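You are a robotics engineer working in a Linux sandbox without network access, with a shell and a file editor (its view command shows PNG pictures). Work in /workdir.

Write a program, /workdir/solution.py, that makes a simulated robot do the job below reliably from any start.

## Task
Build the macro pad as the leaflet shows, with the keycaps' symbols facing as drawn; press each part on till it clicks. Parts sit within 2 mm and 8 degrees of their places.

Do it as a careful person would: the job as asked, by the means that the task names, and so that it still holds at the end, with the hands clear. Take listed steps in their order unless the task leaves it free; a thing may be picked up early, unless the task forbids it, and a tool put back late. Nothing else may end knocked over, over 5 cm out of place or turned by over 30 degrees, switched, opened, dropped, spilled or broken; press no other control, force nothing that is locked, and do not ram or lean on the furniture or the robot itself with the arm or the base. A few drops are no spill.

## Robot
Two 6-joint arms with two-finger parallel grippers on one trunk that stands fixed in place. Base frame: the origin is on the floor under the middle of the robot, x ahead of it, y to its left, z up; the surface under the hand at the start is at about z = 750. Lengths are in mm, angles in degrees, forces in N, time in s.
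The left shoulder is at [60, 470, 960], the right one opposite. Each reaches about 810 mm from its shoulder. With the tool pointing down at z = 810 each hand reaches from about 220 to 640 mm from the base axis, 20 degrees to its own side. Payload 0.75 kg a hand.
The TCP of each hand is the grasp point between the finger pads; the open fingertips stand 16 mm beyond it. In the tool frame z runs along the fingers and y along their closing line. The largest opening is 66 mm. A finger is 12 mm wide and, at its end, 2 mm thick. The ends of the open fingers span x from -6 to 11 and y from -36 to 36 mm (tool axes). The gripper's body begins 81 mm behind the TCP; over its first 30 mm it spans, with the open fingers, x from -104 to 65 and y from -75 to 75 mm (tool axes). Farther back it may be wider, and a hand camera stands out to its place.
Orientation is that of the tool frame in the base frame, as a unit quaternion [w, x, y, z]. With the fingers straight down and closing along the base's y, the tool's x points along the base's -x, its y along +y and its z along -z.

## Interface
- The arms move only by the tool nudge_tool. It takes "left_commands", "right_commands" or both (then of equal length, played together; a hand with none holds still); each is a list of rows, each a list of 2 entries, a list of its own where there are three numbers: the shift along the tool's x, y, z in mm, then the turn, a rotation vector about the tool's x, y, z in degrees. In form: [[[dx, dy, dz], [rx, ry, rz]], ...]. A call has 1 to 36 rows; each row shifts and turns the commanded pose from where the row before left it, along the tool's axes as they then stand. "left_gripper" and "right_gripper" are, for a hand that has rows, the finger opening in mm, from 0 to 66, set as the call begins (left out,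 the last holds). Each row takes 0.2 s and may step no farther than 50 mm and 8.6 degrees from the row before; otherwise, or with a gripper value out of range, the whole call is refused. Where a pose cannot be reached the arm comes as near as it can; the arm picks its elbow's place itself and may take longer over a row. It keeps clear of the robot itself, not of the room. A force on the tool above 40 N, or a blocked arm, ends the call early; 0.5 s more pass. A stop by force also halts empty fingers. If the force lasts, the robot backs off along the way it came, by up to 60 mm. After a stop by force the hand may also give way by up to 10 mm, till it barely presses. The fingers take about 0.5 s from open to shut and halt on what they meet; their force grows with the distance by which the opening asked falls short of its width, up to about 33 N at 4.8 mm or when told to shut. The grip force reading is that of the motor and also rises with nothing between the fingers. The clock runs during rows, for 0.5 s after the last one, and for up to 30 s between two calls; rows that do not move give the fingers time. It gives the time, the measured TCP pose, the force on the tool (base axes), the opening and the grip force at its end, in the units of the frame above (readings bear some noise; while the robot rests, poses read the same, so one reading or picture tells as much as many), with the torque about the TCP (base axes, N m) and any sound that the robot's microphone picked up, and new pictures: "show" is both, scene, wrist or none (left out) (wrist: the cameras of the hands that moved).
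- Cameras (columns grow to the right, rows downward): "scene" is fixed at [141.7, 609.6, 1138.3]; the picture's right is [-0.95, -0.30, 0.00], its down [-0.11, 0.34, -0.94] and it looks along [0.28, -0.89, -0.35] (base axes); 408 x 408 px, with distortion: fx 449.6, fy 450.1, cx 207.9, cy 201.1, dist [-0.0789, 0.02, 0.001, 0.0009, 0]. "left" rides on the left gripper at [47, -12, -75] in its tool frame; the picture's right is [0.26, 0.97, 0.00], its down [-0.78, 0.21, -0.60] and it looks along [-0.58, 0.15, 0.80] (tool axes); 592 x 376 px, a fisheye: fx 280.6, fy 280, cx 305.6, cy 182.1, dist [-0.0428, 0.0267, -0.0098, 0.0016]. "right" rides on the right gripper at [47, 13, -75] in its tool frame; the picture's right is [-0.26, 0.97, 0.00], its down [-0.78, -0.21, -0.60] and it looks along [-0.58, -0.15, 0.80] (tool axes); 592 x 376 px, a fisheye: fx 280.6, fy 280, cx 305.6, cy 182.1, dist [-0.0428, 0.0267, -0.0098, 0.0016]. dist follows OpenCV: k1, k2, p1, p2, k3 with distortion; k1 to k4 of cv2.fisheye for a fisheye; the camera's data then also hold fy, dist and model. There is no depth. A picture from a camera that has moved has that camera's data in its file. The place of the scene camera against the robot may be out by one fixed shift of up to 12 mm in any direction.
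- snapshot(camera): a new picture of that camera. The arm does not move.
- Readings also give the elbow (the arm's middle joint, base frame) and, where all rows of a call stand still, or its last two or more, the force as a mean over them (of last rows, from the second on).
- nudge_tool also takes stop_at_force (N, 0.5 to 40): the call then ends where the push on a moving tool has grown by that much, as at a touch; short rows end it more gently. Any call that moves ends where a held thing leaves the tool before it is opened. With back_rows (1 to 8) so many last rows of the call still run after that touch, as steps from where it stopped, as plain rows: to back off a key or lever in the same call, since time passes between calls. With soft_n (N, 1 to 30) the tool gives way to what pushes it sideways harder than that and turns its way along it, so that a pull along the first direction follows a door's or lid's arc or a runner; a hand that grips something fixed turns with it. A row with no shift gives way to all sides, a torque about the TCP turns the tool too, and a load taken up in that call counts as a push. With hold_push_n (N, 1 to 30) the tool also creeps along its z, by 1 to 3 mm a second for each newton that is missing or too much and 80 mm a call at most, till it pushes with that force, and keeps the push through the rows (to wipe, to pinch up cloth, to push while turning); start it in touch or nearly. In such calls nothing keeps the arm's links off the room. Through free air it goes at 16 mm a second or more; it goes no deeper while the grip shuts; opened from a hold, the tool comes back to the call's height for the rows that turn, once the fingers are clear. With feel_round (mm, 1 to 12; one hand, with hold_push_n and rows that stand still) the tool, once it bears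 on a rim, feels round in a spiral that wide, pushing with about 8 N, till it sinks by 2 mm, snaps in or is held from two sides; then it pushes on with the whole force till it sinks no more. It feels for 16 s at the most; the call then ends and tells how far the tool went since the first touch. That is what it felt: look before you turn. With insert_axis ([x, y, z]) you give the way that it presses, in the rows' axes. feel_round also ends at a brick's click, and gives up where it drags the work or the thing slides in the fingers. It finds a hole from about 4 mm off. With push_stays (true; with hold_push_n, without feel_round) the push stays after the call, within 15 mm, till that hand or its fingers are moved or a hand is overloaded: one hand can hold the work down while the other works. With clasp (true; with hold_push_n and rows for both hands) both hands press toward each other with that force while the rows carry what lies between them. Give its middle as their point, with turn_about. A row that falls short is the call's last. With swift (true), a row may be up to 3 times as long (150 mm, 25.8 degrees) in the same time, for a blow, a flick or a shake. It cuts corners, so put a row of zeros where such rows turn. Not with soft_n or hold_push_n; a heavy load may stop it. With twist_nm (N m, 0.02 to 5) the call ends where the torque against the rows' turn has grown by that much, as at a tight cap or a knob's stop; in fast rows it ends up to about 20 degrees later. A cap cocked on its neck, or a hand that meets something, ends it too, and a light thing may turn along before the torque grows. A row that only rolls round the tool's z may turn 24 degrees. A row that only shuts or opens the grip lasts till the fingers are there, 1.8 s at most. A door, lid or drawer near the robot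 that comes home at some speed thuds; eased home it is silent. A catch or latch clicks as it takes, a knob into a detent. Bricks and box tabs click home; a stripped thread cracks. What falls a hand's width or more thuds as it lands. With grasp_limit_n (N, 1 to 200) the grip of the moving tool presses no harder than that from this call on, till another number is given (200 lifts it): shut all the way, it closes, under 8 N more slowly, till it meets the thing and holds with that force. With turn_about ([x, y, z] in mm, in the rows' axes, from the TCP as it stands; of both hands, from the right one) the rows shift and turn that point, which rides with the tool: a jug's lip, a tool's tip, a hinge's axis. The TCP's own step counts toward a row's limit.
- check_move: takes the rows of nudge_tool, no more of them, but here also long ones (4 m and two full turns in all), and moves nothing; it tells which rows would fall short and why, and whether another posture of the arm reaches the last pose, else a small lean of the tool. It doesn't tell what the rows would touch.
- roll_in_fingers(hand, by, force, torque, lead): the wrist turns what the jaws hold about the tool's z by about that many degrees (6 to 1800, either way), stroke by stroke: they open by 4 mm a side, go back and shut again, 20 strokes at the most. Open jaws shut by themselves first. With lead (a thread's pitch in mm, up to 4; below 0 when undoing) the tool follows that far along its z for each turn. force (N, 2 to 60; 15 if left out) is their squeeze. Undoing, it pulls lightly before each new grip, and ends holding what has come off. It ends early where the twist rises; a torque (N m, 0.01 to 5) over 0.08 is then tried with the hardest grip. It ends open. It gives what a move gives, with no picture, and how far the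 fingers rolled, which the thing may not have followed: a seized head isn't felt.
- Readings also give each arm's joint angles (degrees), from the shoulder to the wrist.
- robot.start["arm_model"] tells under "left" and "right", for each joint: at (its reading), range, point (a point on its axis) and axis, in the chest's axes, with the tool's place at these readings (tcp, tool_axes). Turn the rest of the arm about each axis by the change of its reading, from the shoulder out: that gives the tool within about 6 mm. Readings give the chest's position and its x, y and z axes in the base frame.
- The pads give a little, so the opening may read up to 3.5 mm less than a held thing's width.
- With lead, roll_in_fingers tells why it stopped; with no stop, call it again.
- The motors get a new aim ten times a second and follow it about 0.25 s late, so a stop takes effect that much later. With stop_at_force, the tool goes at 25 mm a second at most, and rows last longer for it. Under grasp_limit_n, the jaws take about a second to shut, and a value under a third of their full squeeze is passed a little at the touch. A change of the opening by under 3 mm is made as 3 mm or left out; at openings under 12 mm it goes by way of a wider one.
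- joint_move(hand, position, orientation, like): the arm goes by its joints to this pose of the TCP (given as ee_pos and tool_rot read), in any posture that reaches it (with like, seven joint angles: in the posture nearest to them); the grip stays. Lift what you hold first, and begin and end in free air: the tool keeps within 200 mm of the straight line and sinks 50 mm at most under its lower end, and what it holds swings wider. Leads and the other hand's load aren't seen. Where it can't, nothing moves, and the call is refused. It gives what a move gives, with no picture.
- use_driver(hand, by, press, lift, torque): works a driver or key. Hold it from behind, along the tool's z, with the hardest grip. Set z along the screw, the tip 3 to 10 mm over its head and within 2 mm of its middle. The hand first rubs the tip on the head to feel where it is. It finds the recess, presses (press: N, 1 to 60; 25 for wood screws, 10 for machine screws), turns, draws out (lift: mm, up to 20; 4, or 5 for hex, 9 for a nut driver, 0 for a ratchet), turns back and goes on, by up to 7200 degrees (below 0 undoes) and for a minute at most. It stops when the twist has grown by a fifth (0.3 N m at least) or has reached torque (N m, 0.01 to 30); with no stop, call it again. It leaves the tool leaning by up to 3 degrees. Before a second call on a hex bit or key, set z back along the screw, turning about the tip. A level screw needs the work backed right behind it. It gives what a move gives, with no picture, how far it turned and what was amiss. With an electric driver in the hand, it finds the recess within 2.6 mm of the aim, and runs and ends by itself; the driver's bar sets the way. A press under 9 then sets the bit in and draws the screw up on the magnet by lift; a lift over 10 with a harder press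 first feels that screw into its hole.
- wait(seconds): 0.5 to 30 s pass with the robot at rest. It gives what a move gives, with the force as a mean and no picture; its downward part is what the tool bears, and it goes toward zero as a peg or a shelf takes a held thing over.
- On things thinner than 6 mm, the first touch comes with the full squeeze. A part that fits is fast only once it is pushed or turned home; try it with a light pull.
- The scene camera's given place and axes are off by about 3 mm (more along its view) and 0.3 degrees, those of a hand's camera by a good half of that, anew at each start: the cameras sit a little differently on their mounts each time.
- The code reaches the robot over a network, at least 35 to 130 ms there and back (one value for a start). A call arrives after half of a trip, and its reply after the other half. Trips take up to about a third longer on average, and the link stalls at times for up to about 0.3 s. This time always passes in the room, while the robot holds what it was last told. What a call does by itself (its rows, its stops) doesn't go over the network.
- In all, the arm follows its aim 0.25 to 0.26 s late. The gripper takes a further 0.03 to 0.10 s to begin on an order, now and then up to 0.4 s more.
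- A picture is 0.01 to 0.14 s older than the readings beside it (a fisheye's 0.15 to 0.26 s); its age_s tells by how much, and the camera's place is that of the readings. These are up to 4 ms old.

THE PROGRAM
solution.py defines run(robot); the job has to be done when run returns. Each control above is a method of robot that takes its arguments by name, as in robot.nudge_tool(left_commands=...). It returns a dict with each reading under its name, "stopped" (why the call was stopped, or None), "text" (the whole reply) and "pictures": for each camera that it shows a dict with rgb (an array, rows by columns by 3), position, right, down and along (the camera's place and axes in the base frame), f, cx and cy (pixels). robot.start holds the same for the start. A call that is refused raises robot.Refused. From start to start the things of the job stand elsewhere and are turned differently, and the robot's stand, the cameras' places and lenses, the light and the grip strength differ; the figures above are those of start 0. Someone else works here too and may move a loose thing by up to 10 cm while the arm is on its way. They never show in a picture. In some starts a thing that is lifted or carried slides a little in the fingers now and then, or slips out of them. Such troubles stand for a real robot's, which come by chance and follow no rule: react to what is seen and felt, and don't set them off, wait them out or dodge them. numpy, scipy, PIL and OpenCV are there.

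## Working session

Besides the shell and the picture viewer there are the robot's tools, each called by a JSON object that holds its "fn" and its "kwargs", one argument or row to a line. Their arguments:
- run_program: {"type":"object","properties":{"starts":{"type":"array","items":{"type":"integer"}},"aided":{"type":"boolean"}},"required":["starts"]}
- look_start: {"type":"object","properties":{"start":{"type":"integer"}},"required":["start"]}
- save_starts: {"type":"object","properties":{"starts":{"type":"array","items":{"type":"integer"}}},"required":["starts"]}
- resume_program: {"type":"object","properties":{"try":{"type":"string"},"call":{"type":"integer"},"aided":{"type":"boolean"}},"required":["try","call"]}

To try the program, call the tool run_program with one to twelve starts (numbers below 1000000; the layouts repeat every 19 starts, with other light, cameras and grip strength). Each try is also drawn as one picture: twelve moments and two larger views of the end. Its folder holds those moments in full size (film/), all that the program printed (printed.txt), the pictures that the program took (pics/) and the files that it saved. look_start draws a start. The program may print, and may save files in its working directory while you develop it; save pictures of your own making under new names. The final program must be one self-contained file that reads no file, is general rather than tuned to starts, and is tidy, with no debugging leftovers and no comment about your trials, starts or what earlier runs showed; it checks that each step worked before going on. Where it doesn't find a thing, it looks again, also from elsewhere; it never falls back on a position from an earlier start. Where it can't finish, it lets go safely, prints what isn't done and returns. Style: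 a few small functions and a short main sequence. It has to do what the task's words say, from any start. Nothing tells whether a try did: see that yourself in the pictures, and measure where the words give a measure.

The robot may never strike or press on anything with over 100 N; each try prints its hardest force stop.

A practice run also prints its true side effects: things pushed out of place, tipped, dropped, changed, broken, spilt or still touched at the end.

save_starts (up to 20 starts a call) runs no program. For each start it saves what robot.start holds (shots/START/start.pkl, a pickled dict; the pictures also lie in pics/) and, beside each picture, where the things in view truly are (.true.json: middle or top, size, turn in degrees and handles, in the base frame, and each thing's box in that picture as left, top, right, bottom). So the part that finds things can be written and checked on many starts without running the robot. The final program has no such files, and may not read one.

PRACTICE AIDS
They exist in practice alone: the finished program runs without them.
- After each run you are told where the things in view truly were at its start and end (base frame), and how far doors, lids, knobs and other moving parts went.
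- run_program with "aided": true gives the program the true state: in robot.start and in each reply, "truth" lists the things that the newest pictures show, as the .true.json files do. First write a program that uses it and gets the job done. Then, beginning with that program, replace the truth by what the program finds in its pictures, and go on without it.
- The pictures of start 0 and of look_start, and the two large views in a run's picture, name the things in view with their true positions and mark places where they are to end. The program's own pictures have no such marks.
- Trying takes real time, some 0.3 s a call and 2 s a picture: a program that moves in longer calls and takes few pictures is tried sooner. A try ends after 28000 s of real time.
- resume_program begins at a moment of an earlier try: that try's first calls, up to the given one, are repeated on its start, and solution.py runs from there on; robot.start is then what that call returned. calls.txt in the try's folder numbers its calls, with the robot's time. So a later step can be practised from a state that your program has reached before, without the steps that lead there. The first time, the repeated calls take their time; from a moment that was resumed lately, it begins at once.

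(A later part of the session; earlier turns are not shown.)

```bash
cd /workdir; ls; wc -l main.py; diff main.py main_v10.py && echo same; cat ed.py; cat only.py; cat dev.py
```

```text
P1.pkl
W0.pkl
W1.pkl
__pycache__
an1.py
an2.py
ba0.py
ba1.py
core.py
crop.py
ctx.sh
data.py
dev.py
drop.py
drop5.py
drops.pkl
ds.pkl
dv.py
e1.py
e2.py
e3.py
e50.py
e51.py
e52.py
e53.py
e54.py
e55.py
ed.py
ed1.py
ed2.py
edge.py
exp023.py
fba.pkl
fba.py
g1.py
g2.py
lg.py
lib.py
main.py
main_v1.py
main_v10.py
main_v2.py
main_v3.py
main_v4.py
main_v5.py
main_v6.py
main_v7.py
main_v8.py
main_v9.py
mont.py
montage.py
o0.txt
o1.py
o1.txt
o34.pkl
o35.pkl
only.py
picks.pkl
pics
plot.py
probe.py
reach.py
reach2.py
reg.py
runs
shots
sol_028.py
solution.py
start0
stray.py
t1.py
t10.py
t11.py
t12.py
t13.py
t14.py
t15.py
t16.py
t17.py
t18.py
t19.py
t2.py
t20.py
t21.py
t22.py
t23.py
t24.py
t25.py
t26.py
t27.py
t28.py
t29.py
t3.py
t30.py
t31.py
t32.py
t33.py
t34.py
t35.py
t36.py
t37.py
t38.py
t39.py
t4.py
t40.py
t41.py
t42.py
t43.py
t5.py
t50.py
t51.py
t52.py
t53.py
t54.py
t55.py
t56.py
t57.py
t58.py
t59.py
t6.py
t60.py
t61.py
t62.py
t63.py
t64.py
t65.py
t66.py
t67.py
t68.py
t69.py
t7.py
t70.py
t71.py
t72.py
t73.py
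t74.py
t75.py
t76.py
t77.py
t78.py
t79.py
t8.py
t80.py
t81.py
t82.py
t83.py
t84.py
t85.py
t86.py
t87.py
t88.py
t89.py
t9.py
t90.py
t91.py
v
var.py
var2.py
vis.py
1545 main.py
same
class Ed:
    def __init__(s,f='main.py'): s.f=f;s.t=open(f).read()
    def rep(s,a,b):
        assert s.t.count(a)==1,(s.t.count(a),a);s.t=s.t.replace(a,b)
    def between(s,a,b,new):
        assert s.t.count(a)==1,(s.t.count(a),a);i=s.t.index(a);j=s.t.index(b,i+1);s.t=s.t[:i]+new+s.t[j:]
    def save(s): open(s.f,'w').write(s.t);compile(s.t,s.f,'exec')
# ---- practice of a few steps only
def _setup():
    S = list(STEPS); first = S[16:]
    STEPS[:] = first + [s for s in S if not any(s is f for f in first)]; _S['n'] = len(first)
def _run(robot):
    kit = Kit(robot)
    persist(kit, Kit.survey, 2)
    while len(kit.fitted) < _S['n'] and persist(kit, do_step, 5): pass
    persist(kit, slide_back, 3)
    print('Not fitted:', _S['n'] - len(kit.fitted))


# ================================================================= DEV APPENDIX
import pickle as _pk, time as _tm, os as _os, builtins as _bi, random as _rd, traceback as _tb
np.set_printoptions(suppress=True, precision=2, linewidth=220)
cv2.setNumThreads(1)
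_LOG = []; _F = []
def print(*a):
    if not _F: _F.append(open('dev.txt', 'w'))
    _bi.print(*a, file=_F[0], flush=True)
    if str(a[0]).startswith(('Trouble', 'Not fitted', 'The macro')): _bi.print(*a, f'(step {len(_S["kit"].fitted)})')
def _near(reply, p, name=None):
    T = [t for t in reply.get('truth') or [] if name is None or name in t['name']]
    if not T: return ''
    t = min(T, key=lambda t: norm(np.array(t['centre']) - p))
    return f"{t['name']} {t['centre']} yaw {t['yaw']} tilt {t['tilt']}"
def _wrap(owner, name, after=None, before=None):
    f = getattr(owner, name) if not isinstance(owner, dict) else owner[name]
    def g(*a, **k):
        if before: before(*a, **k)
        r = f(*a, **k)
        if after: after(r, *a, **k)
        return r
    if isinstance(owner, dict): owner[name] = g
    else: setattr(owner, name, g)
_S = dict(fit=0, shifts=0, calls=0)
def _fit(r, *a, **k): _S['fit'] = r[0]; _S.setdefault('fits', []).append(round(float(r[0]), 2))
_wrap(View, 'fit', _fit)
def _photo(v, h):
    v.hand = h; _S['fits'] = []
    pic = dict(h.reply['pictures'][h.side]); pic['rgb'] = cv2.imencode('.png', pic['rgb'])[1]
    _LOG.append(dict(h=h.side, n=_S['calls'], pic=pic, read=h.read(), error=h.error.copy(), mount=h.mount, opening=h.reading('opening'),
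                     load=h.load and h.load.kind.name, hold=None if h.hold is None else h.hold.copy(), clock=h.reply['clock'], truth=h.reply.get('truth'),
                     things=[(t.kind.name, t.at.copy()) for t in _S['kit'].things], fitted=len(_S['kit'].fitted)))
_wrap(Hand, 'photograph', _photo)
_wrap(Kit, '__init__', lambda r, k, robot: _S.update(kit=k))
_wrap(Hand, 'calibrate', lambda r, h, p: print('  mount', h.side, round(h.mount_match, 2)))
_look0 = Kit.look
def _look(kit, h, group):
    try: return _look0(kit, h, group)
    finally:
        _LOG[-1]['after'] = dict(error=h.error.copy(), things=[(t.kind.name, t.at.copy()) for t in kit.things])
        print(f'  look#{len(_LOG)-1} c{_S["calls"]} t={h.reply["clock"]:.0f}', _S['fits'], 'err', h.error.round(1), group[0].kind.name, group[0].place.round(1), round(yaw_of(group[0].at), 1), 'tip', (apply(h.true(), TIP) - group[0].place).round(1) if not h.load else '')
Kit.look = _look
def _rel(h): return gap(inv(_S['kit'].seat(*_S['kit'].steps[0])) @ h.true() @ h.hold @ pose(2 * UP)).round(1) - [0, 0, 2, 0, 0, 0]
def _hold(q, h, v):
    _LOG[-1]['hold2'] = h.hold.copy(); P = h.true() @ h.hold
    print('     hold', round(q, 2), _rel(h), 'tip', apply(inv(h.hold), TIP).round(1), 'open', h.reading('opening'), 'tool', gap(h.true(), _S['kit'].pad.at @ pose(axes=h.lean))[3:].round(1) if h.lean is not None else '', _near(h.reply, P[:3, 3] + 8 * UP))
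_wrap(Hand, 'check_hold', _hold)
_wrap(Hand, 'shift', lambda *a, **k: _S.update(shifts=_S['shifts'] + 1))
_wrap(Hand, 'settle', lambda r, h, p, g, t: print('     settle', _S['shifts'], (g - apply(h.true(), p)).round(2), 'lag', gap(h.aim, h.read())[:3].round(1)), lambda *a: _S.update(shifts=0))
def _sight(r, k, v):
    _LOG[-1]['after'] = dict(error=v.hand.error.copy(), things=[(t.kind.name, t.at.copy()) for t in k.things])
    print(f'  sight#{len(_LOG)-1} c{_S["calls"]}', v.hand.side, _S['fits'], 'board', k.board is not None, 'seen', len(r), 'missing before', len(k.missing()), v.hand.error.round(1))
_wrap(Kit, 'sight', _sight)
def _survey(r, k):
    print('SURVEY', [(t.kind.name[:7], *t.place[:2].round().astype(int).tolist(), round(yaw_of(t.at))) for t in [k.pad, k.board] + k.loose], 'floor', round(k.floor, 1), [h.error.round(1) for h in k.hands], 'MISSING', [x.name for x in k.missing()])
_wrap(Kit, 'survey', _survey)
_play0 = play
def play(plans, opening=None, **k):
    _S['calls'] += 1; h = list(plans)[0]; t0 = h.reply['clock']
    reply = _play0(plans, opening, **k)
    for l in reply['text'].split('\n'):
        if not l.startswith(('left_', 'right_', 'clock', 'chest', 'left joints', 'right joints', 'stops so far')) and l.strip() and '.png' not in l: print('   TEXT', l[:200])
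    if ('hold_push_n' in k or 'stop_at_force' in k) and h.load:
        print('  PUSH', f'c{_S["calls"]}', h.load.kind.name, round(k['stop_at_force']) if 'stop_at_force' in k else 'feel', _rel(h), h.reading('contact_force'), h.reading('opening'), 'dt', round(reply['clock'] - t0, 1), 'clicked', h.clicked)
    elif 'stop_at_force' in k: print('  TOP', f'c{_S["calls"]}', round(k['stop_at_force']), (apply(h.true(), TIP) - apply(_S['kit'].seat(*_S['kit'].steps[0]), _S['kit'].steps[0][0].top * UP)).round(1), h.reading('contact_force'), 'clicked', h.clicked)
    if len(plans) > 1: print('  BOTH', [(h.reading('ee_pos'), h.reading('contact_force'), h.reading('opening')) for h in plans])
    return reply
_grip0 = Hand.grip
def _grip(h, opening, force=FIRM):
    z = h.read()[:3, 3]
    _grip0(h, opening, force)
    if opening == 0 and h.reading('opening') > 1 and not h.load: print('  GRIP', h.side, h.reading('opening'), h.reading('finger_force'), 'moved', (h.read()[:3, 3] - z).round(1), 'tip', apply(inv(_S['part'].at) @ h.true(), TIP).round(2), _near(h.reply, _S['part'].middle))
    elif opening == 0 and h.load: print('  SQUEEZE', h.reading('opening'), h.reading('finger_force'))
Hand.grip = _grip
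def _relax(r, h):
    _S['calls'] += 1; print('  RELAX', gap(h.read(), h.aim).round(1), h.reading('contact_force'), h.reply['stopped'])
_wrap(Hand, 'relax', _relax)
def _d(h, T): return f"{h.side} tilt {np.degrees(np.arcsin(T[2, 0])):.0f} stretch {h.stretch(T):.0f} roll {h.roll(T):.0f} at {T[:3, 3].round()}"
def _p(t): return f"{t.kind.name} {t.middle.round(1)} tilt {tilt_of(t.at):.0f} yaw {yaw_of(t.at):.0f}"
def _before_pick(kit, g):
    _S['part'] = g.part
    print('=====', len(kit.fitted), _p(g.part), f'c{_S["calls"]}', 'FIT' if g.lean is not None else 'TURN', _d(g.hand, g.tool), 'open', round(g.opening), 'cost', round(g.cost), 'crowd', round(kit.crowding(g.tool, g.opening, g.part), 1))
_wrap(globals(), 'pick', None, _before_pick)
_wrap(globals(), 'set_down', None, lambda kit, h: print('SET DOWN', f'c{_S["calls"]}'))
_wrap(globals(), 'resting_tools', lambda r, kit, h: print('   put', _d(h, r[0]), _p(Thing(h.load.kind, r[0] @ h.hold))))
_wrap(globals(), 'recover', None, lambda kit, n: print('RECOVER', n, f'c{_S["calls"]}'))
_wrap(Hand, 'reaches', lambda r, h, T, f: r or print('   unreachable', _d(h, T[0])))
def _inspect(r, k, kind, place, *a):
    h = [h for h in k.hands if h.side == _LOG[-1]['h']][0]
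    _LOG[-1]['after'] = dict(error=h.error.copy(), things=[(t.kind.name, t.at.copy()) for t in k.things + [r[1]]]); _LOG[-1]['place'] = place
    print(f'  INSPECT#{len(_LOG)-1} c{_S["calls"]} t={h.reply["clock"]:.0f}', _S['fits'], np.round(place), 'score', round(r[0], 2), _p(r[1]), '|', _near(h.reply, r[1].middle))
_wrap(Kit, 'inspect', _inspect)
def _orient(v, k, h):
    _LOG[-1]['after'] = dict(error=h.error.copy(), things=[(t.kind.name, t.at.copy()) for t in k.things])
    print(f'  orient#{len(_LOG)-1} c{_S["calls"]}', _S['fits'], 'err', h.error.round(1), 'roll', round(h.roll(h.read())), h.reading('joint angles')[-1])
_wrap(Kit, 'orient', _orient)
_wrap(Kit, 'hunt', None, lambda k, kind, views: print('HUNT', kind.name))
_wrap(globals(), 'slide_board', lambda r, kit, by: print('SLID', kit.slid), lambda kit, by: (print('SLIDE', by), _S.update(part=kit.board)))
_wrap(globals(), 'engaged', lambda r, kit, h, spot: print('  ENGAGED', r, _S['fits'], _rel(h), 'tip', apply(inv(h.hold), TIP).round(1)))
def _start(): return int(_os.getcwd().split('start')[-1])
def _setup(): pass
_run = run
def run(robot):
    t = _tm.process_time(); _setup()
    try: _run(robot)
    except Exception: print(_tb.format_exc()); raise
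    finally:
        _pk.dump(_LOG, open('log.pkl', 'wb')); print('cpu', round(_tm.process_time() - t))
```

```bash
cd /workdir; sed -n 1,520p main.py
```

```text
"""Builds the macro pad: switches, keycaps, display and knobs, in the leaflet's order.

Everything is found with the hand cameras, first by colour and then by fitting its edges.
The same edge fit tells how far a hand truly is from its reading. Poses are 4 x 4 matrices in
the base frame; lengths are in mm and angles in degrees.
"""
import itertools
from dataclasses import dataclass

import cv2
import numpy as np
from numpy.linalg import inv, norm
from scipy.spatial import ConvexHull
from scipy.spatial.transform import Rotation


class Trouble(Exception):
    """A step did not work."""


# ---------------------------------------------------------------------------------- geometry

UP = np.array([0., 0, 1])
DOWN = np.diag([-1., 1, -1])


def rot(vector):
    return cv2.Rodrigues(np.radians(np.asarray(vector, float)))[0]


def pose(place=(0, 0, 0), axes=np.eye(3)):
    M = np.eye(4)
    M[:3, :3], M[:3, 3] = axes, place
    return M


def twist(six):
    return pose(six[:3], rot(six[3:]))


def apply(M, points):
    return np.asarray(points, float) @ M[:3, :3].T + M[:3, 3]


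def shifted(M, by):
    return pose(M[:3, 3] + by, M[:3, :3])


def gap(A, B=np.eye(4)):
    """The shift and the turn that take pose B to pose A."""
    turn = Rotation.from_matrix(A[:3, :3] @ B[:3, :3].T).as_rotvec(degrees=True)
    return np.r_[A[:3, 3] - B[:3, 3], turn]


def distance(A, B):
    return norm(gap(A, B) * [1, 1, 1, 2, 2, 2])


def nudged(M, six):
    return pose(M[:3, 3] + six[:3], rot(six[3:]) @ M[:3, :3])


def yaw_of(M):
    return np.degrees(np.arctan2(M[1, 0], M[0, 0]))


def tilt_of(M):
    return np.degrees(np.arccos(np.clip(M[2, 2], -1, 1)))


def upright(place, yaw):
    return pose(place, rot(yaw * UP))


def wrapped(angle, period=360):
    return (angle + period / 2) % period - period / 2


def box(length, width, z, corner=0., at=(0, 0)):
    """The outline of a level rectangle, with rounded corners if asked."""
    points = []
    for k, signs in enumerate([(1, 1), (-1, 1), (-1, -1), (1, -1)]):
        centre = at + np.multiply(signs, [length / 2 - corner, width / 2 - corner])
        for t in np.radians(90 * k + np.linspace(0, 90, 4 if corner else 1)):
            points.append([*(centre + corner * np.array([np.cos(t), np.sin(t)])), z])
    return np.array(points)


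def circle(diameter, z, count=24):
    t = np.arange(count) * 2 * np.pi / count
    return np.c_[diameter / 2 * np.cos(t), diameter / 2 * np.sin(t), np.full(count, z)]


def prism(outline, height):
    return np.vstack([outline, outline + height * UP])


def sides(*outlines):
    return [pair for o in outlines for pair in zip(o, np.roll(o, -1, 0))]


# ------------------------------------------------------------------------------------ models

class Shape:
    """A convex body with some sharp lines on it."""

    def __init__(self, solid, lines=(), silhouette=True):
        self.solid, self.silhouette = np.vstack(solid), silhouette
        self.lines = np.reshape(lines, (-1, 2, 3))
        hull = ConvexHull(self.solid)
        self.planes, self.area = np.unique(hull.equations.round(4), axis=0), hull.area
        self.middle, self.size = (self.solid.max(0) + self.solid.min(0)) / 2, np.ptp(self.solid, axis=0)
        self.radius = norm(self.solid - self.middle, axis=1).max()

    def edges(self, eye):
        """The segments that show as edges from the eye."""
        if not self.silhouette:
            return self.lines
        rays, ahead = self.solid - eye, self.middle - eye
        across = np.cross(ahead, [1, .1, .01])
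        flat = np.c_[rays @ across, rays @ np.cross(ahead, across) / norm(ahead)]
        flat *= 1000 / (rays @ ahead)[:, None]
        rim = cv2.convexHull(flat.astype(np.float32), returnPoints=False).ravel()
        return np.vstack([self.lines[~self.hides(eye, self.lines.mean(1), -.3)], sides(self.solid[rim])])

    def hides(self, eye, points, margin):
        outside = self.planes[:, :3] @ eye + self.planes[:, 3] - margin
        slope = (points - eye) @ self.planes[:, :3].T
        crossing = -outside / np.where(np.abs(slope) < 1e-9, 1e-9, slope)
        enter = np.where(slope < 0, crossing, 0).max(1).clip(0)
        return enter < np.where(slope >= 0, crossing, 1).min(1).clip(None, 1)


@dataclass(eq=False)
class Kind:
    """How a thing looks and, for a part, how it is held and fitted. Its origin is at its foot."""
    name: str
    shape: Shape
    colour: tuple = ()      # hue, saturation and brightness, against the grey mat
    patches: tuple = ()     # where it has that colour
    contrast: float = .1    # how much they stand out at the least
    yaws: tuple = (0,)      # the turns to try in a search
    symmetry: float = 90    # the turn after which it is the same again; 0 if it is round
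    rest: float = 0         # height of the foot over the mat while it lies ready
    grip: float = 0         # height of the fingertips over the foot
    width: float = 0        # the opening that holds it
    top: float = 0          # its height
    seat: float = 0         # height of the foot over the pad's top when it is home
    hover: float = 0        # height over that from which it is pressed on
    entry: float = 0        # height over that below which it is in its hole or on its pin
    push: float = 22        # the push, in N, under which it does not yet slide in the fingers
    pieces: tuple = ()      # its bodies and flat marks from the foot up, each with its colour
    tilts: tuple = ()       # how it may come to lie after a fall, turned about its y; the least first

    @property
    def corners(self):
        return np.vstack([points for points, _ in self.pieces])


@dataclass(eq=False)
class Thing:
    kind: Kind
    at: np.ndarray
    margin: float = .7

    @property
    def place(self):
        return self.at[:3, 3]

    @property
    def middle(self):
        return apply(self.at, self.kind.shape.middle)

    def aside(self, places):
        """How far these places lie outside its outline."""
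        shape = self.kind.shape
        return (np.abs(apply(inv(self.at), places) - shape.middle) - shape.size / 2)[..., :2].max(-1)

    def clearance(self, points):
        points = apply(inv(self.at), points)
        return np.min([np.maximum(p.min(0) - points, points - p.max(0)).max(1) for p, _ in self.kind.pieces], axis=0)


def moved(things, move):
    return [Thing(t.kind, move @ t.at) for t in things]


def carry(things, move):
    for thing in things:
        thing.at = move @ thing.at


WHITE, BLACK, CREAM, RED = (30, .02, 2.1), (30, .05, .45), (38, .2, 1.6), (5, .68, 1.2)
GOLD, SILVER = (39, .68, 1.5), (28, .03, 1.9)


def keycap(name, colour, ink, symmetry, *symbol):
    solid = [box(17.8, 17.8, 0, 2.2), box(17.2, 17.2, 4.8, 2.2), box(14.5, 14.5, 11.7, 2.2)]
    marks = [np.c_[np.array(s)[:, :2], np.full(len(s), 11.7)] for s in symbol]
    underside = [box(15, 15, 0), circle(7, 0, 12)]
    pieces = [(np.vstack(solid), (*colour[:2], .8 * colour[2]))] + [(mark, ink) for mark in marks]
    return Kind(name + ' keycap', Shape(solid, sides(*marks, *underside)), colour, [box(16, 16, 9)],
                yaws=(0, 30, -30), symmetry=symmetry, grip=3.2, width=16.8, top=11.7, seat=6, hover=7, entry=3.5,
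                pieces=pieces, tilts=(0, 103, 180))


def arrows(way):
    return [[(3.7, way * y), (-3.7, way * y), (0, way * (y - 4.17))] for y in (4.17, 0)]


def knob(name, colour, metal, diameter):
    foot, top, hole = circle(diameter, 0, 32), circle(diameter, 15.7, 32), circle(6.5, 0, 16)
    return Kind(name + ' knob', Shape([foot, top], sides(top, hole)), colour, [top],
                symmetry=0, grip=4, width=diameter - .4, top=15.7, seat=2.2, hover=14, entry=7.5, push=11,
                pieces=[(hole, BLACK), (np.vstack([foot, top]), metal)], tilts=(0, 90, 180))


PAD_HEIGHT = 17.8
HOLES = [(x, 23.5 + 19.05 * (k - 1.5)) for x in (6, -37) for k in range(4)]
SLOT = (42, 23.5)
SHAFTS = [(22, -47), (-29, -47)]
RAIL_Y, RAIL_WIDTH = 244, 12
RAILS = [box(230, RAIL_WIDTH, 13.5, at=(0, y)) for y in (RAIL_Y, -RAIL_Y)]
PLUS = [p for x, y in [(1, 1), (-1, 1), (-1, -1), (1, -1)]
        for p in [(3.5 * x, .84 * y), (.84 * x, .84 * y), (.84 * x, 3.5 * y)][::x * y]]

BOARD = Kind('board', Shape([box(230, 500, -2), box(230, 500, -8)],
                            sides(*RAILS) + sides(box(230, 470, -2))[1::2], False),
             (33, .45, 1.8), RAILS, .04, range(-30, 31, 5),
             pieces=[(prism(box(230, 500, 0), -8), None)] + [(prism(rail, -13.5), None) for rail in RAILS])
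PAD = Kind('pad', Shape([box(114, 150, -1.5, 5.7), box(114, 150, -15, 5.7)],
                        sides(box(114, 150, 0, 5.7), box(3.8, 13.1, 0, at=SLOT),
                              *[box(14.45, 14.45, 0, at=h) for h in HOLES]), False),
           (223, .38, .75), [box(114, 150, 0)], .1, range(-40, 41, 10), rest=PAD_HEIGHT,
           pieces=[(prism(box(114, 150, 0), -PAD_HEIGHT), None)]
           + [(prism(box(8, 8, 0, at=shaft), 14), None) for shaft in SHAFTS])
HOUSING = np.vstack([box(12.6, 12.6, 3.3), box(15.4, 15.4, 7.9), box(15.4, 15.4, 9.3), box(11.75, 11.75, 14.6)])
SWITCH = Kind('switch', Shape([HOUSING], sides(box(6.4, 6.4, 14.6))),
              (5, .68, 1.5), [box(6.4, 6.4, 15)], yaws=(0, 30, -30),
              rest=1, grip=10.4, width=13.2, top=18, seat=-7.9, hover=7.5, entry=4,
              pieces=[(prism(circle(3.6, 0), 3.3), CREAM), (HOUSING, CREAM),
                      (box(6.4, 6.4, 14.6), RED), (prism(circle(4, 14.6), 3.4), RED)],
              tilts=(32, 0, 60, 73, 105, 118, 138, 180))
KEYCAPS = [  # in the order of HOLES: the back row, then the front row, each from the right
    keycap('green', (114, .54, 1.2), WHITE, 360, [(3.3, 2.64), (-3.3, 2.64), (0, -4.23)]),
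    keycap('yellow', (45, .74, 2.2), (43, .58, .6), 180, *[box(6.1, 1.84, 0, at=(0, y)) for y in (1.75, -1.75)]),
    keycap('orange', (23, .77, 2.1), WHITE, 90, box(6.06, 6.06, 0)),
    keycap('red', (2, .75, 1.6), WHITE, 90, circle(6.64, 0, 16)),
    keycap('white', (29, .1, 2.2), BLACK, 90, PLUS),
    keycap('purple', (276, .51, 1.4), WHITE, 180, box(2.15, 7.54, 0)),
    keycap('blue', (227, .58, 1.6), WHITE, 360, *arrows(1)),
    keycap('teal', (173, .58, 1.4), WHITE, 360, *arrows(-1))]
CASE = prism(box(15.8, 46, 6.3), 10)
DISPLAY = Kind('display', Shape([CASE], sides(box(11.6, 39.8, 16.3), box(16, 46, 16.3))),
               (218, .08, .45), [box(14.8, 45, 16.3)], yaws=range(-90, 90, 15),
               symmetry=180, grip=10, width=16.1, top=16.3, seat=-6.3, hover=9, entry=3,
               pieces=[(prism(box(2.5, 11, 0), 6.3), GOLD), (CASE, (20, .08, .6))], tilts=(0, 90, 180))
KNOBS = [knob('small', (39, .68, 1.9), GOLD, 19.2), knob('large', (28, .04, 2.3), SILVER, 29.2)]
STEPS = ([(SWITCH, hole) for hole in HOLES[3::-1] + HOLES[:3:-1]] + list(zip(KEYCAPS, HOLES))
         + [(DISPLAY, SLOT)] + list(zip(KNOBS, SHAFTS)))

# A shut finger in the tool frame: its blade, its knuckle, and the edges that the camera sees.
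TIP = np.array([-1.35, 0, 16.3])
BLADE = np.array([TIP, [8, 0, 16.4], [-1.35, 3, 16.3], [8, 3, 16.6],
                  [-27, 7, -56], [-27, 30, -56], [19, 5, -38], [19.3, 25.5, -38]])
KNUCKLE = np.array([[x, y, z] for y in (4.5, 40) for x, z in
                    [(-27, -80), (-27, -56), (19, -36), (28, -42), (33, -54), (30, -80)]])
FINGER_LINES = np.array([[[-24.93, 6.41, -49.7], [-1.35, -.1, 16.3]], [[-1.35, -.1, 16.3], [8, 0, 16.4]],
                         [[8.07, 3, 16.6], [18.1, 23.08, -32.3]]])
FINGERS = [(way, Kind('finger', Shape([body * [1, way, 1]]))) for way in (1, -1) for body in (BLADE, KNUCKLE)]
PALM = np.array([[x, y, -81] for x in np.linspace(-104, 65, 13) for y in (-75, -55, -38, -20, 0, 20, 38, 55, 75)
                 if abs(x) < 40 or abs(y) < 25])
WRIST = np.array([0, 0, -200])


def hand_points(opening):
    """Points on the outside of the fingers and the gripper's body."""
    blade = [BLADE[:4] + share * (BLADE[[4, 6, 5, 7]] - BLADE[:4]) for share in (0, .06, .12, .2, .3, .45, .7, 1)]
    finger = np.vstack(blade + [KNUCKLE]) + [0, opening / 2, 0]
    return np.vstack([finger, finger * [1, -1, 1], PALM, WRIST + [0, 0, -40]])


# ------------------------------------------------------------------------------------ vision

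NEAR, WIDE = (8, 5, 3, 2), (24, 16, 10, 7, 5, 3, 2)     # how far edges are sought, round by round, px
LEVEL = (3, 3, .01, .01, .01, 6)                        # the freedom of a thing that lies level
GOOD, FAIR, POOR = .8, .55, .3                          # shares of a model's edges that are found


def guesses(*offsets):
    """No offset, then each of these either way."""
    return [np.zeros(6)] + [way * np.array(o, float) for o in offsets for way in (1, -1)]


class View:
    """One picture of a hand camera, with the camera's pose and what the hand hides of it."""

    def __init__(self, picture, at, blockers=()):
        self.rgb, self.at, self.blockers = picture['rgb'].astype(np.float32) + 1, at, list(blockers)
        self.focal = np.array([picture['f'], picture['fy']])
        self.centre = np.array([picture['cx'], picture['cy']])
        self.bend = [*picture['dist'][::-1], 1]
        light, tint = np.sqrt(self.rgb + 3).mean(2, keepdims=True), np.log(self.rgb + 30)
        self.tones = cv2.GaussianBlur(16 * light + 250 * (tint - tint.mean(2, keepdims=True)), (0, 0), .7)

    @property
    def fingers(self):
        return self.blockers[:len(FINGERS)]

    def project(self, points):
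        p = apply(inv(self.at), points)
        radius = np.hypot(p[..., :1], p[..., 1:2]) + 1e-9
        angle = np.arctan2(radius, p[..., 2:])
        return self.centre + self.focal * p[..., :2] * angle * np.polyval(self.bend, angle ** 2) / radius

    def shows(self, points, covers):
        """Which points are in the picture and behind none of the covers."""
        uv, eye = self.project(points), self.at[:3, 3]
        shown = (uv > 4).all(1) & (uv < np.array(self.rgb.shape[1::-1]) - 5).all(1)
        shown &= norm(uv - self.centre, axis=1) < 270
        rays = (points - eye) / norm(points - eye, axis=1, keepdims=True)
        for cover in covers if shown.any() else ():
            shape = cover.kind.shape
            middle = apply(cover.at, shape.middle) - eye
            near = shown & (middle @ middle - (rays @ middle) ** 2 < (shape.radius + 2) ** 2)
            if near.any():
                into = inv(cover.at)
                shown[near] = ~shape.hides(apply(into, eye), apply(into, points[near]), cover.margin)
        return shown

    def samples(self, things, covers):
        """Points along the visible edges of the things, and the edges' directions there."""
        found = [np.zeros((0, 6))]
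        for thing in things:
            edges = apply(thing.at, thing.kind.shape.edges(apply(inv(thing.at), self.at[:3, 3])))
            pixels = norm(np.diff(self.project(edges), axis=1)[:, 0], axis=1)
            counts = np.maximum(pixels // 2.5, pixels > 1.2).clip(0, 150).astype(int)
            which = np.repeat(np.arange(len(edges)), counts)
            share = (np.arange(len(which)) - (counts.cumsum() - counts)[which] + .5) / counts[which]
            along = edges[which, 1] - edges[which, 0]
            points = edges[which, 0] + along * share[:, None]
            shown = self.shows(points, [t for t in things + covers if t is not thing])
            found.append(np.c_[points, along / norm(along, axis=1, keepdims=True)][shown])
        return np.hsplit(np.vstack(found), 2)

    def seek(self, uv, normals, reach):
        """How far along each normal the nearest clear edge lies, and how clear it is."""
        steps = np.arange(-reach - 1.5, reach + 1.6, .5)
        line = uv[:, None] + steps[:, None] * normals[:, None]
        aside = normals[:, None, ::-1] * [1, -1]
        profile = sum(cv2.remap(self.tones, (line + k * aside).astype(np.float32), None, cv2.INTER_LINEAR)
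                      for k in (-1, 0, 1)) / 3
        slope, steps = norm(profile[:, 2:] - profile[:, :-2], axis=2), steps[2:-2]
        peak = (slope[:, 1:-1] >= slope[:, :-2]) & (slope[:, 1:-1] > slope[:, 2:])
        score = peak * slope[:, 1:-1].clip(0, 25) ** .7 * np.exp(-.5 * (steps / (.6 * reach)) ** 2)
        rows, best = np.arange(len(uv)), score.argmax(1)
        a, b, c = (slope[rows, best + k] for k in range(3))
        offset = steps[best] + np.clip(.25 * (a - c) / np.minimum(a - 2 * b + c, -1e-6), -.5, .5)
        return offset, (peak[rows, best] & (b > 3)) * np.minimum(b / 12, 1)

    def align(self, things, covers, frame, freedom, reaches=NEAR, start=np.zeros(6), least=20):
        """Moves the things as one onto their edges in the picture. Freedom is how far they may well be
        off, along and about the frame's axes. Gives the share of edges that match, and the move."""
        def move(x):
            return frame @ twist(x) @ inv(frame)

        def miss(x):
            return ((self.project(apply(move(x), points)) - uv) * normals).sum(1) - offset

        x, prior = start, np.diag(1 / np.square(freedom))
        for reach in reaches:
            points, along = self.samples(moved(things, move(x)), covers)
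            if len(points) < least:
                return 0, np.eye(4)
            uv = self.project(points)
            normals = (self.project(points + .1 * along) - uv)[:, ::-1] * [1, -1]
            normals /= norm(normals, axis=1, keepdims=True) + 1e-9
            offset, clarity = self.seek(uv, normals, reach)
            points = apply(inv(move(x)), points)
            rest = miss(x)
            J = np.transpose([(miss(x + .01 * e) - rest) / .01 for e in np.eye(6)])
            for _ in range(4):
                weight = clarity ** 2 / (1 + (4 * rest / reach) ** 2) / (.5 + reach / 5) ** 2
                step = -np.linalg.solve(J.T @ (J * weight[:, None]) + prior, J.T @ (weight * rest) + prior @ x)
                x, rest = x + step, rest + J @ step
        allowed = np.maximum(.7, 100 / norm(points - self.at[:3, 3], axis=1))
        return np.mean((np.abs(rest) < allowed) & (clarity > 0)), move(x)

    def fit(self, things, covers, frame, freedom, starts):
        """Aligns from one start after the other, and then from afar, till the match is good."""
        best = 0, np.eye(4)
        for reaches, start in [(NEAR, s) for s in starts] + [(WIDE, starts[0])]:
            result = self.align(things, covers, frame, freedom, reaches, start)
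            best = result if result[0] > best[0] + .08 else best
            if best[0] > GOOD:
                break
        match, move = best
        if things[0].kind is DISPLAY and tilt_of(things[0].at) < 30:
            move = pose(self.screen_offset(move @ things[0].at)) @ move
        return match, move

    def screen_offset(self, at):
        """The two ends of a display's frame are easily taken for those of its screen, which is darker.
        Gives the shift that sets this right."""
        along, shifts = np.arange(-30, 30, .25), np.arange(-5, 5, .25)
        uv = self.project(apply(at, [[[x, y, DISPLAY.top] for x in range(-4, 5)] for y in along]))
        light = np.log(cv2.remap(self.rgb.mean(2), uv.astype(np.float32), None, cv2.INTER_LINEAR) + 1).mean(1)
        frame, screen = (np.interp(shifts + [[y], [-y]], along, light) for y in (21.2, 18.6))
        shift = shifts[np.tanh(frame - screen).sum(0).argmax()]
        return at[:3, 1] * shift * (abs(shift) > 1.5)

    def grey(self, board=None, covers=(), near=None):
        """The colour of the mat, near a place if given; while that is not found, of the picture's middle tones."""
        if board:
            points = apply(board.at, np.mgrid[-100:101:8, -230:231:8, 0:1].reshape(3, -1).T)
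            points = points[self.shows(points, self.blockers + list(covers))]
            if near is not None:
                points = points[np.argsort(norm(points - near, axis=1))[:60]]
            if len(points) > 30:
                return np.median(self.rgb[tuple(self.project(points).round().astype(int).T[::-1])], axis=0)
        pixels = self.rgb[::4, ::4].reshape(-1, 3)
        low, high = np.percentile(pixels.sum(1), [55, 85])
        return np.median(pixels[(pixels.sum(1) >= low) & (pixels.sum(1) <= high)], axis=0)

    def colour_map(self, kind, centre, board, cell, half):
        """A level grid of places for the kind's foot, and how much its colour shows over each."""
        places = centre + cell * np.mgrid[-half:half, -half:half, 0:1].transpose(1, 2, 3, 0)[:, :, 0]
        uv = self.project(places + kind.patches[0][0, 2] * UP)
        flat = cv2.remap(self.rgb / self.grey(board), uv.astype(np.float32), None, cv2.INTER_LINEAR)
        return places, np.exp(-.5 * unlike(cv2.cvtColor(flat + 1e-3, cv2.COLOR_RGB2HSV), kind.colour, .45))

    def candidates(self, kind, floor, board=None, cell=1.5):
        """Things of this kind wherever a patch of its colour and size stands out, the likeliest first."""
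        z = floor + kind.rest
        centre = np.r_[self.at[:2, 3] + self.at[:2, 2] * (self.at[2, 3] - z) / 2, z]
        places, alike = self.colour_map(kind, centre, board, cell, 200)
        found = []
        for yaw in kind.yaws:
            score = stands_out(alike, kind, yaw, cell)
            peaks = (score == cv2.dilate(score, np.ones((9, 9)))) & (score > kind.contrast)
            found += [(s, upright(p, yaw)) for s, p in zip(score[peaks], places[peaks])]
        return [Thing(kind, at) for _, at in sorted(found, key=lambda f: -f[0])]

    def colour_offset(self, part, board, cell=.5):
        """The shift, in the part's axes, to where its colour shows best close by."""
        places, alike = self.colour_map(part.kind, part.place, board, cell, 50)
        score = stands_out(alike, part.kind, yaw_of(part.at), cell)
        score[norm(places - part.place, axis=2) > 12] = -1
        return np.r_[apply(inv(part.at), places.reshape(-1, 3)[score.argmax()]), 0, 0, 0]

    def best_of(self, group, places, covers, freedom, needed):
        """The pose of a large thing that matches best, if enough of it is in the picture."""
        best = needed, None
        for at in places:
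            trial = moved(group, at @ inv(group[0].at))
            match, move = self.align(trial, self.blockers + covers, at, freedom, WIDE, least=130)
            best = (match, move @ at) if match > best[0] else best
        return best[1]


def unlike(hsv, colour, shading):
    """How far each pixel is from a colour whose brightness varies with the shading."""
    h, s, v = colour
    return ((wrapped(hsv[..., 0] - h) * s / 6) ** 2 + ((hsv[..., 1] - s) / .16) ** 2
            + (np.log(hsv[..., 2] / v) / shading) ** 2)


def stands_out(alike, kind, yaw, cell):
    """For each place, the mean over the kind's patches less the mean over a band around them."""
    outlines = [(p @ rot(yaw * UP).T)[:, 1::-1] / cell for p in kind.patches]
    half = int(np.abs(outlines).max()) + 6
    inside = np.zeros((2 * half + 1,) * 2, np.uint8)
    cv2.fillPoly(inside, [(o + half).round().astype(np.int32) for o in outlines], 1)
    band = cv2.dilate(inside, np.ones((9, 9))) - cv2.dilate(inside, np.ones((3, 3)))
    return cv2.filter2D(alike, -1, inside / inside.sum() - band / band.sum(), borderType=cv2.BORDER_CONSTANT)


class Search:
    """Looks in one picture for a part that may lie anyhow, by where its colours show."""
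    BORDER = 200

    def __init__(self, view, kind, near, board, pad, others):
        self.view, self.kind, self.covers = view, kind, view.blockers + [pad] + others
        self.colours = list(dict.fromkeys(colour for _, colour in sorted(kind.pieces, key=lambda p: -np.ptp(p[0]))))
        # The display differs from a shadow by no more than a slight tint, and its plug is small.
        blur, tint, weight = (1, .04, 2) if kind is DISPLAY else (.5, .07, 1)
        hsv = cv2.cvtColor(cv2.GaussianBlur(view.rgb, (0, 0), blur) / view.grey(board, [pad], near), cv2.COLOR_RGB2HSV)
        light = np.log(hsv[..., 2])
        ground = np.minimum((hsv[..., 1] / tint) ** 2 + (light / np.where(light > 0, .2, .45)) ** 2,
                            unlike(hsv, PAD.colour, .35)).clip(0, 4)
        body, mark = (ground - unlike(hsv, colour, .6).clip(0, 7) for colour in self.colours)
        body[(view.rgb.max(2) > 248) & (kind in KNOBS)] = 4     # glare
        if kind is DISPLAY:
            body = np.maximum(body, ground - unlike(hsv, kind.colour, .4))
        self.gains = np.dstack([body, weight * (1.5 * mark - .5 * body), -body.clip(0)]).astype(np.float32) / 4
        for thing in others + view.blockers:
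            outline = view.project(apply(thing.at, thing.kind.shape.solid)).round().astype(np.int32)
            cv2.fillConvexPoly(self.gains, cv2.convexHull(outline), (0, 0, 0))
        self.gains = np.pad(self.gains, [[self.BORDER]] * 2 + [[0]])

    def sketch(self, at, corner, size):
        """Where a part at this pose would show its body, its marks, and a band round both."""
        labels = np.zeros((size, size), np.uint8)
        facing = apply(inv(at), self.view.at[:3, 3])[2] > self.kind.top / 2
        for points, colour in self.kind.pieces[::1 if facing else -1]:
            outline = (16 * (self.view.project(apply(at, points)) - corner)).astype(np.int32)
            outline = cv2.convexHull(outline) if np.ptp(points[:, 2]) else outline
            cv2.fillPoly(labels, [outline], 1 + self.colours.index(colour), shift=4)
        band = cv2.dilate(labels.clip(0, 1), np.ones((7, 7))) - cv2.dilate(labels.clip(0, 1), np.ones((3, 3)))
        return np.dstack([labels == 1, labels == 2, band]).astype(np.float32)

    def slide(self, at, reach):
        """The best score of a part that is shifted over the board from this pose, and its pose there."""
        middle = apply(at, self.kind.shape.middle)
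        uv, scale = self.view.project(middle), self.view.focal[0] / norm(middle - self.view.at[:3, 3])
        half, play = int(scale * (self.kind.shape.radius + 2)) + 4, int(scale * reach)
        x, y = (uv.round() - half - play + self.BORDER).astype(int)
        size = 2 * (half + play) + 1
        window = self.gains[max(y, 0):y + size, max(x, 0):x + size]
        if window.shape[:2] != (size, size):
```

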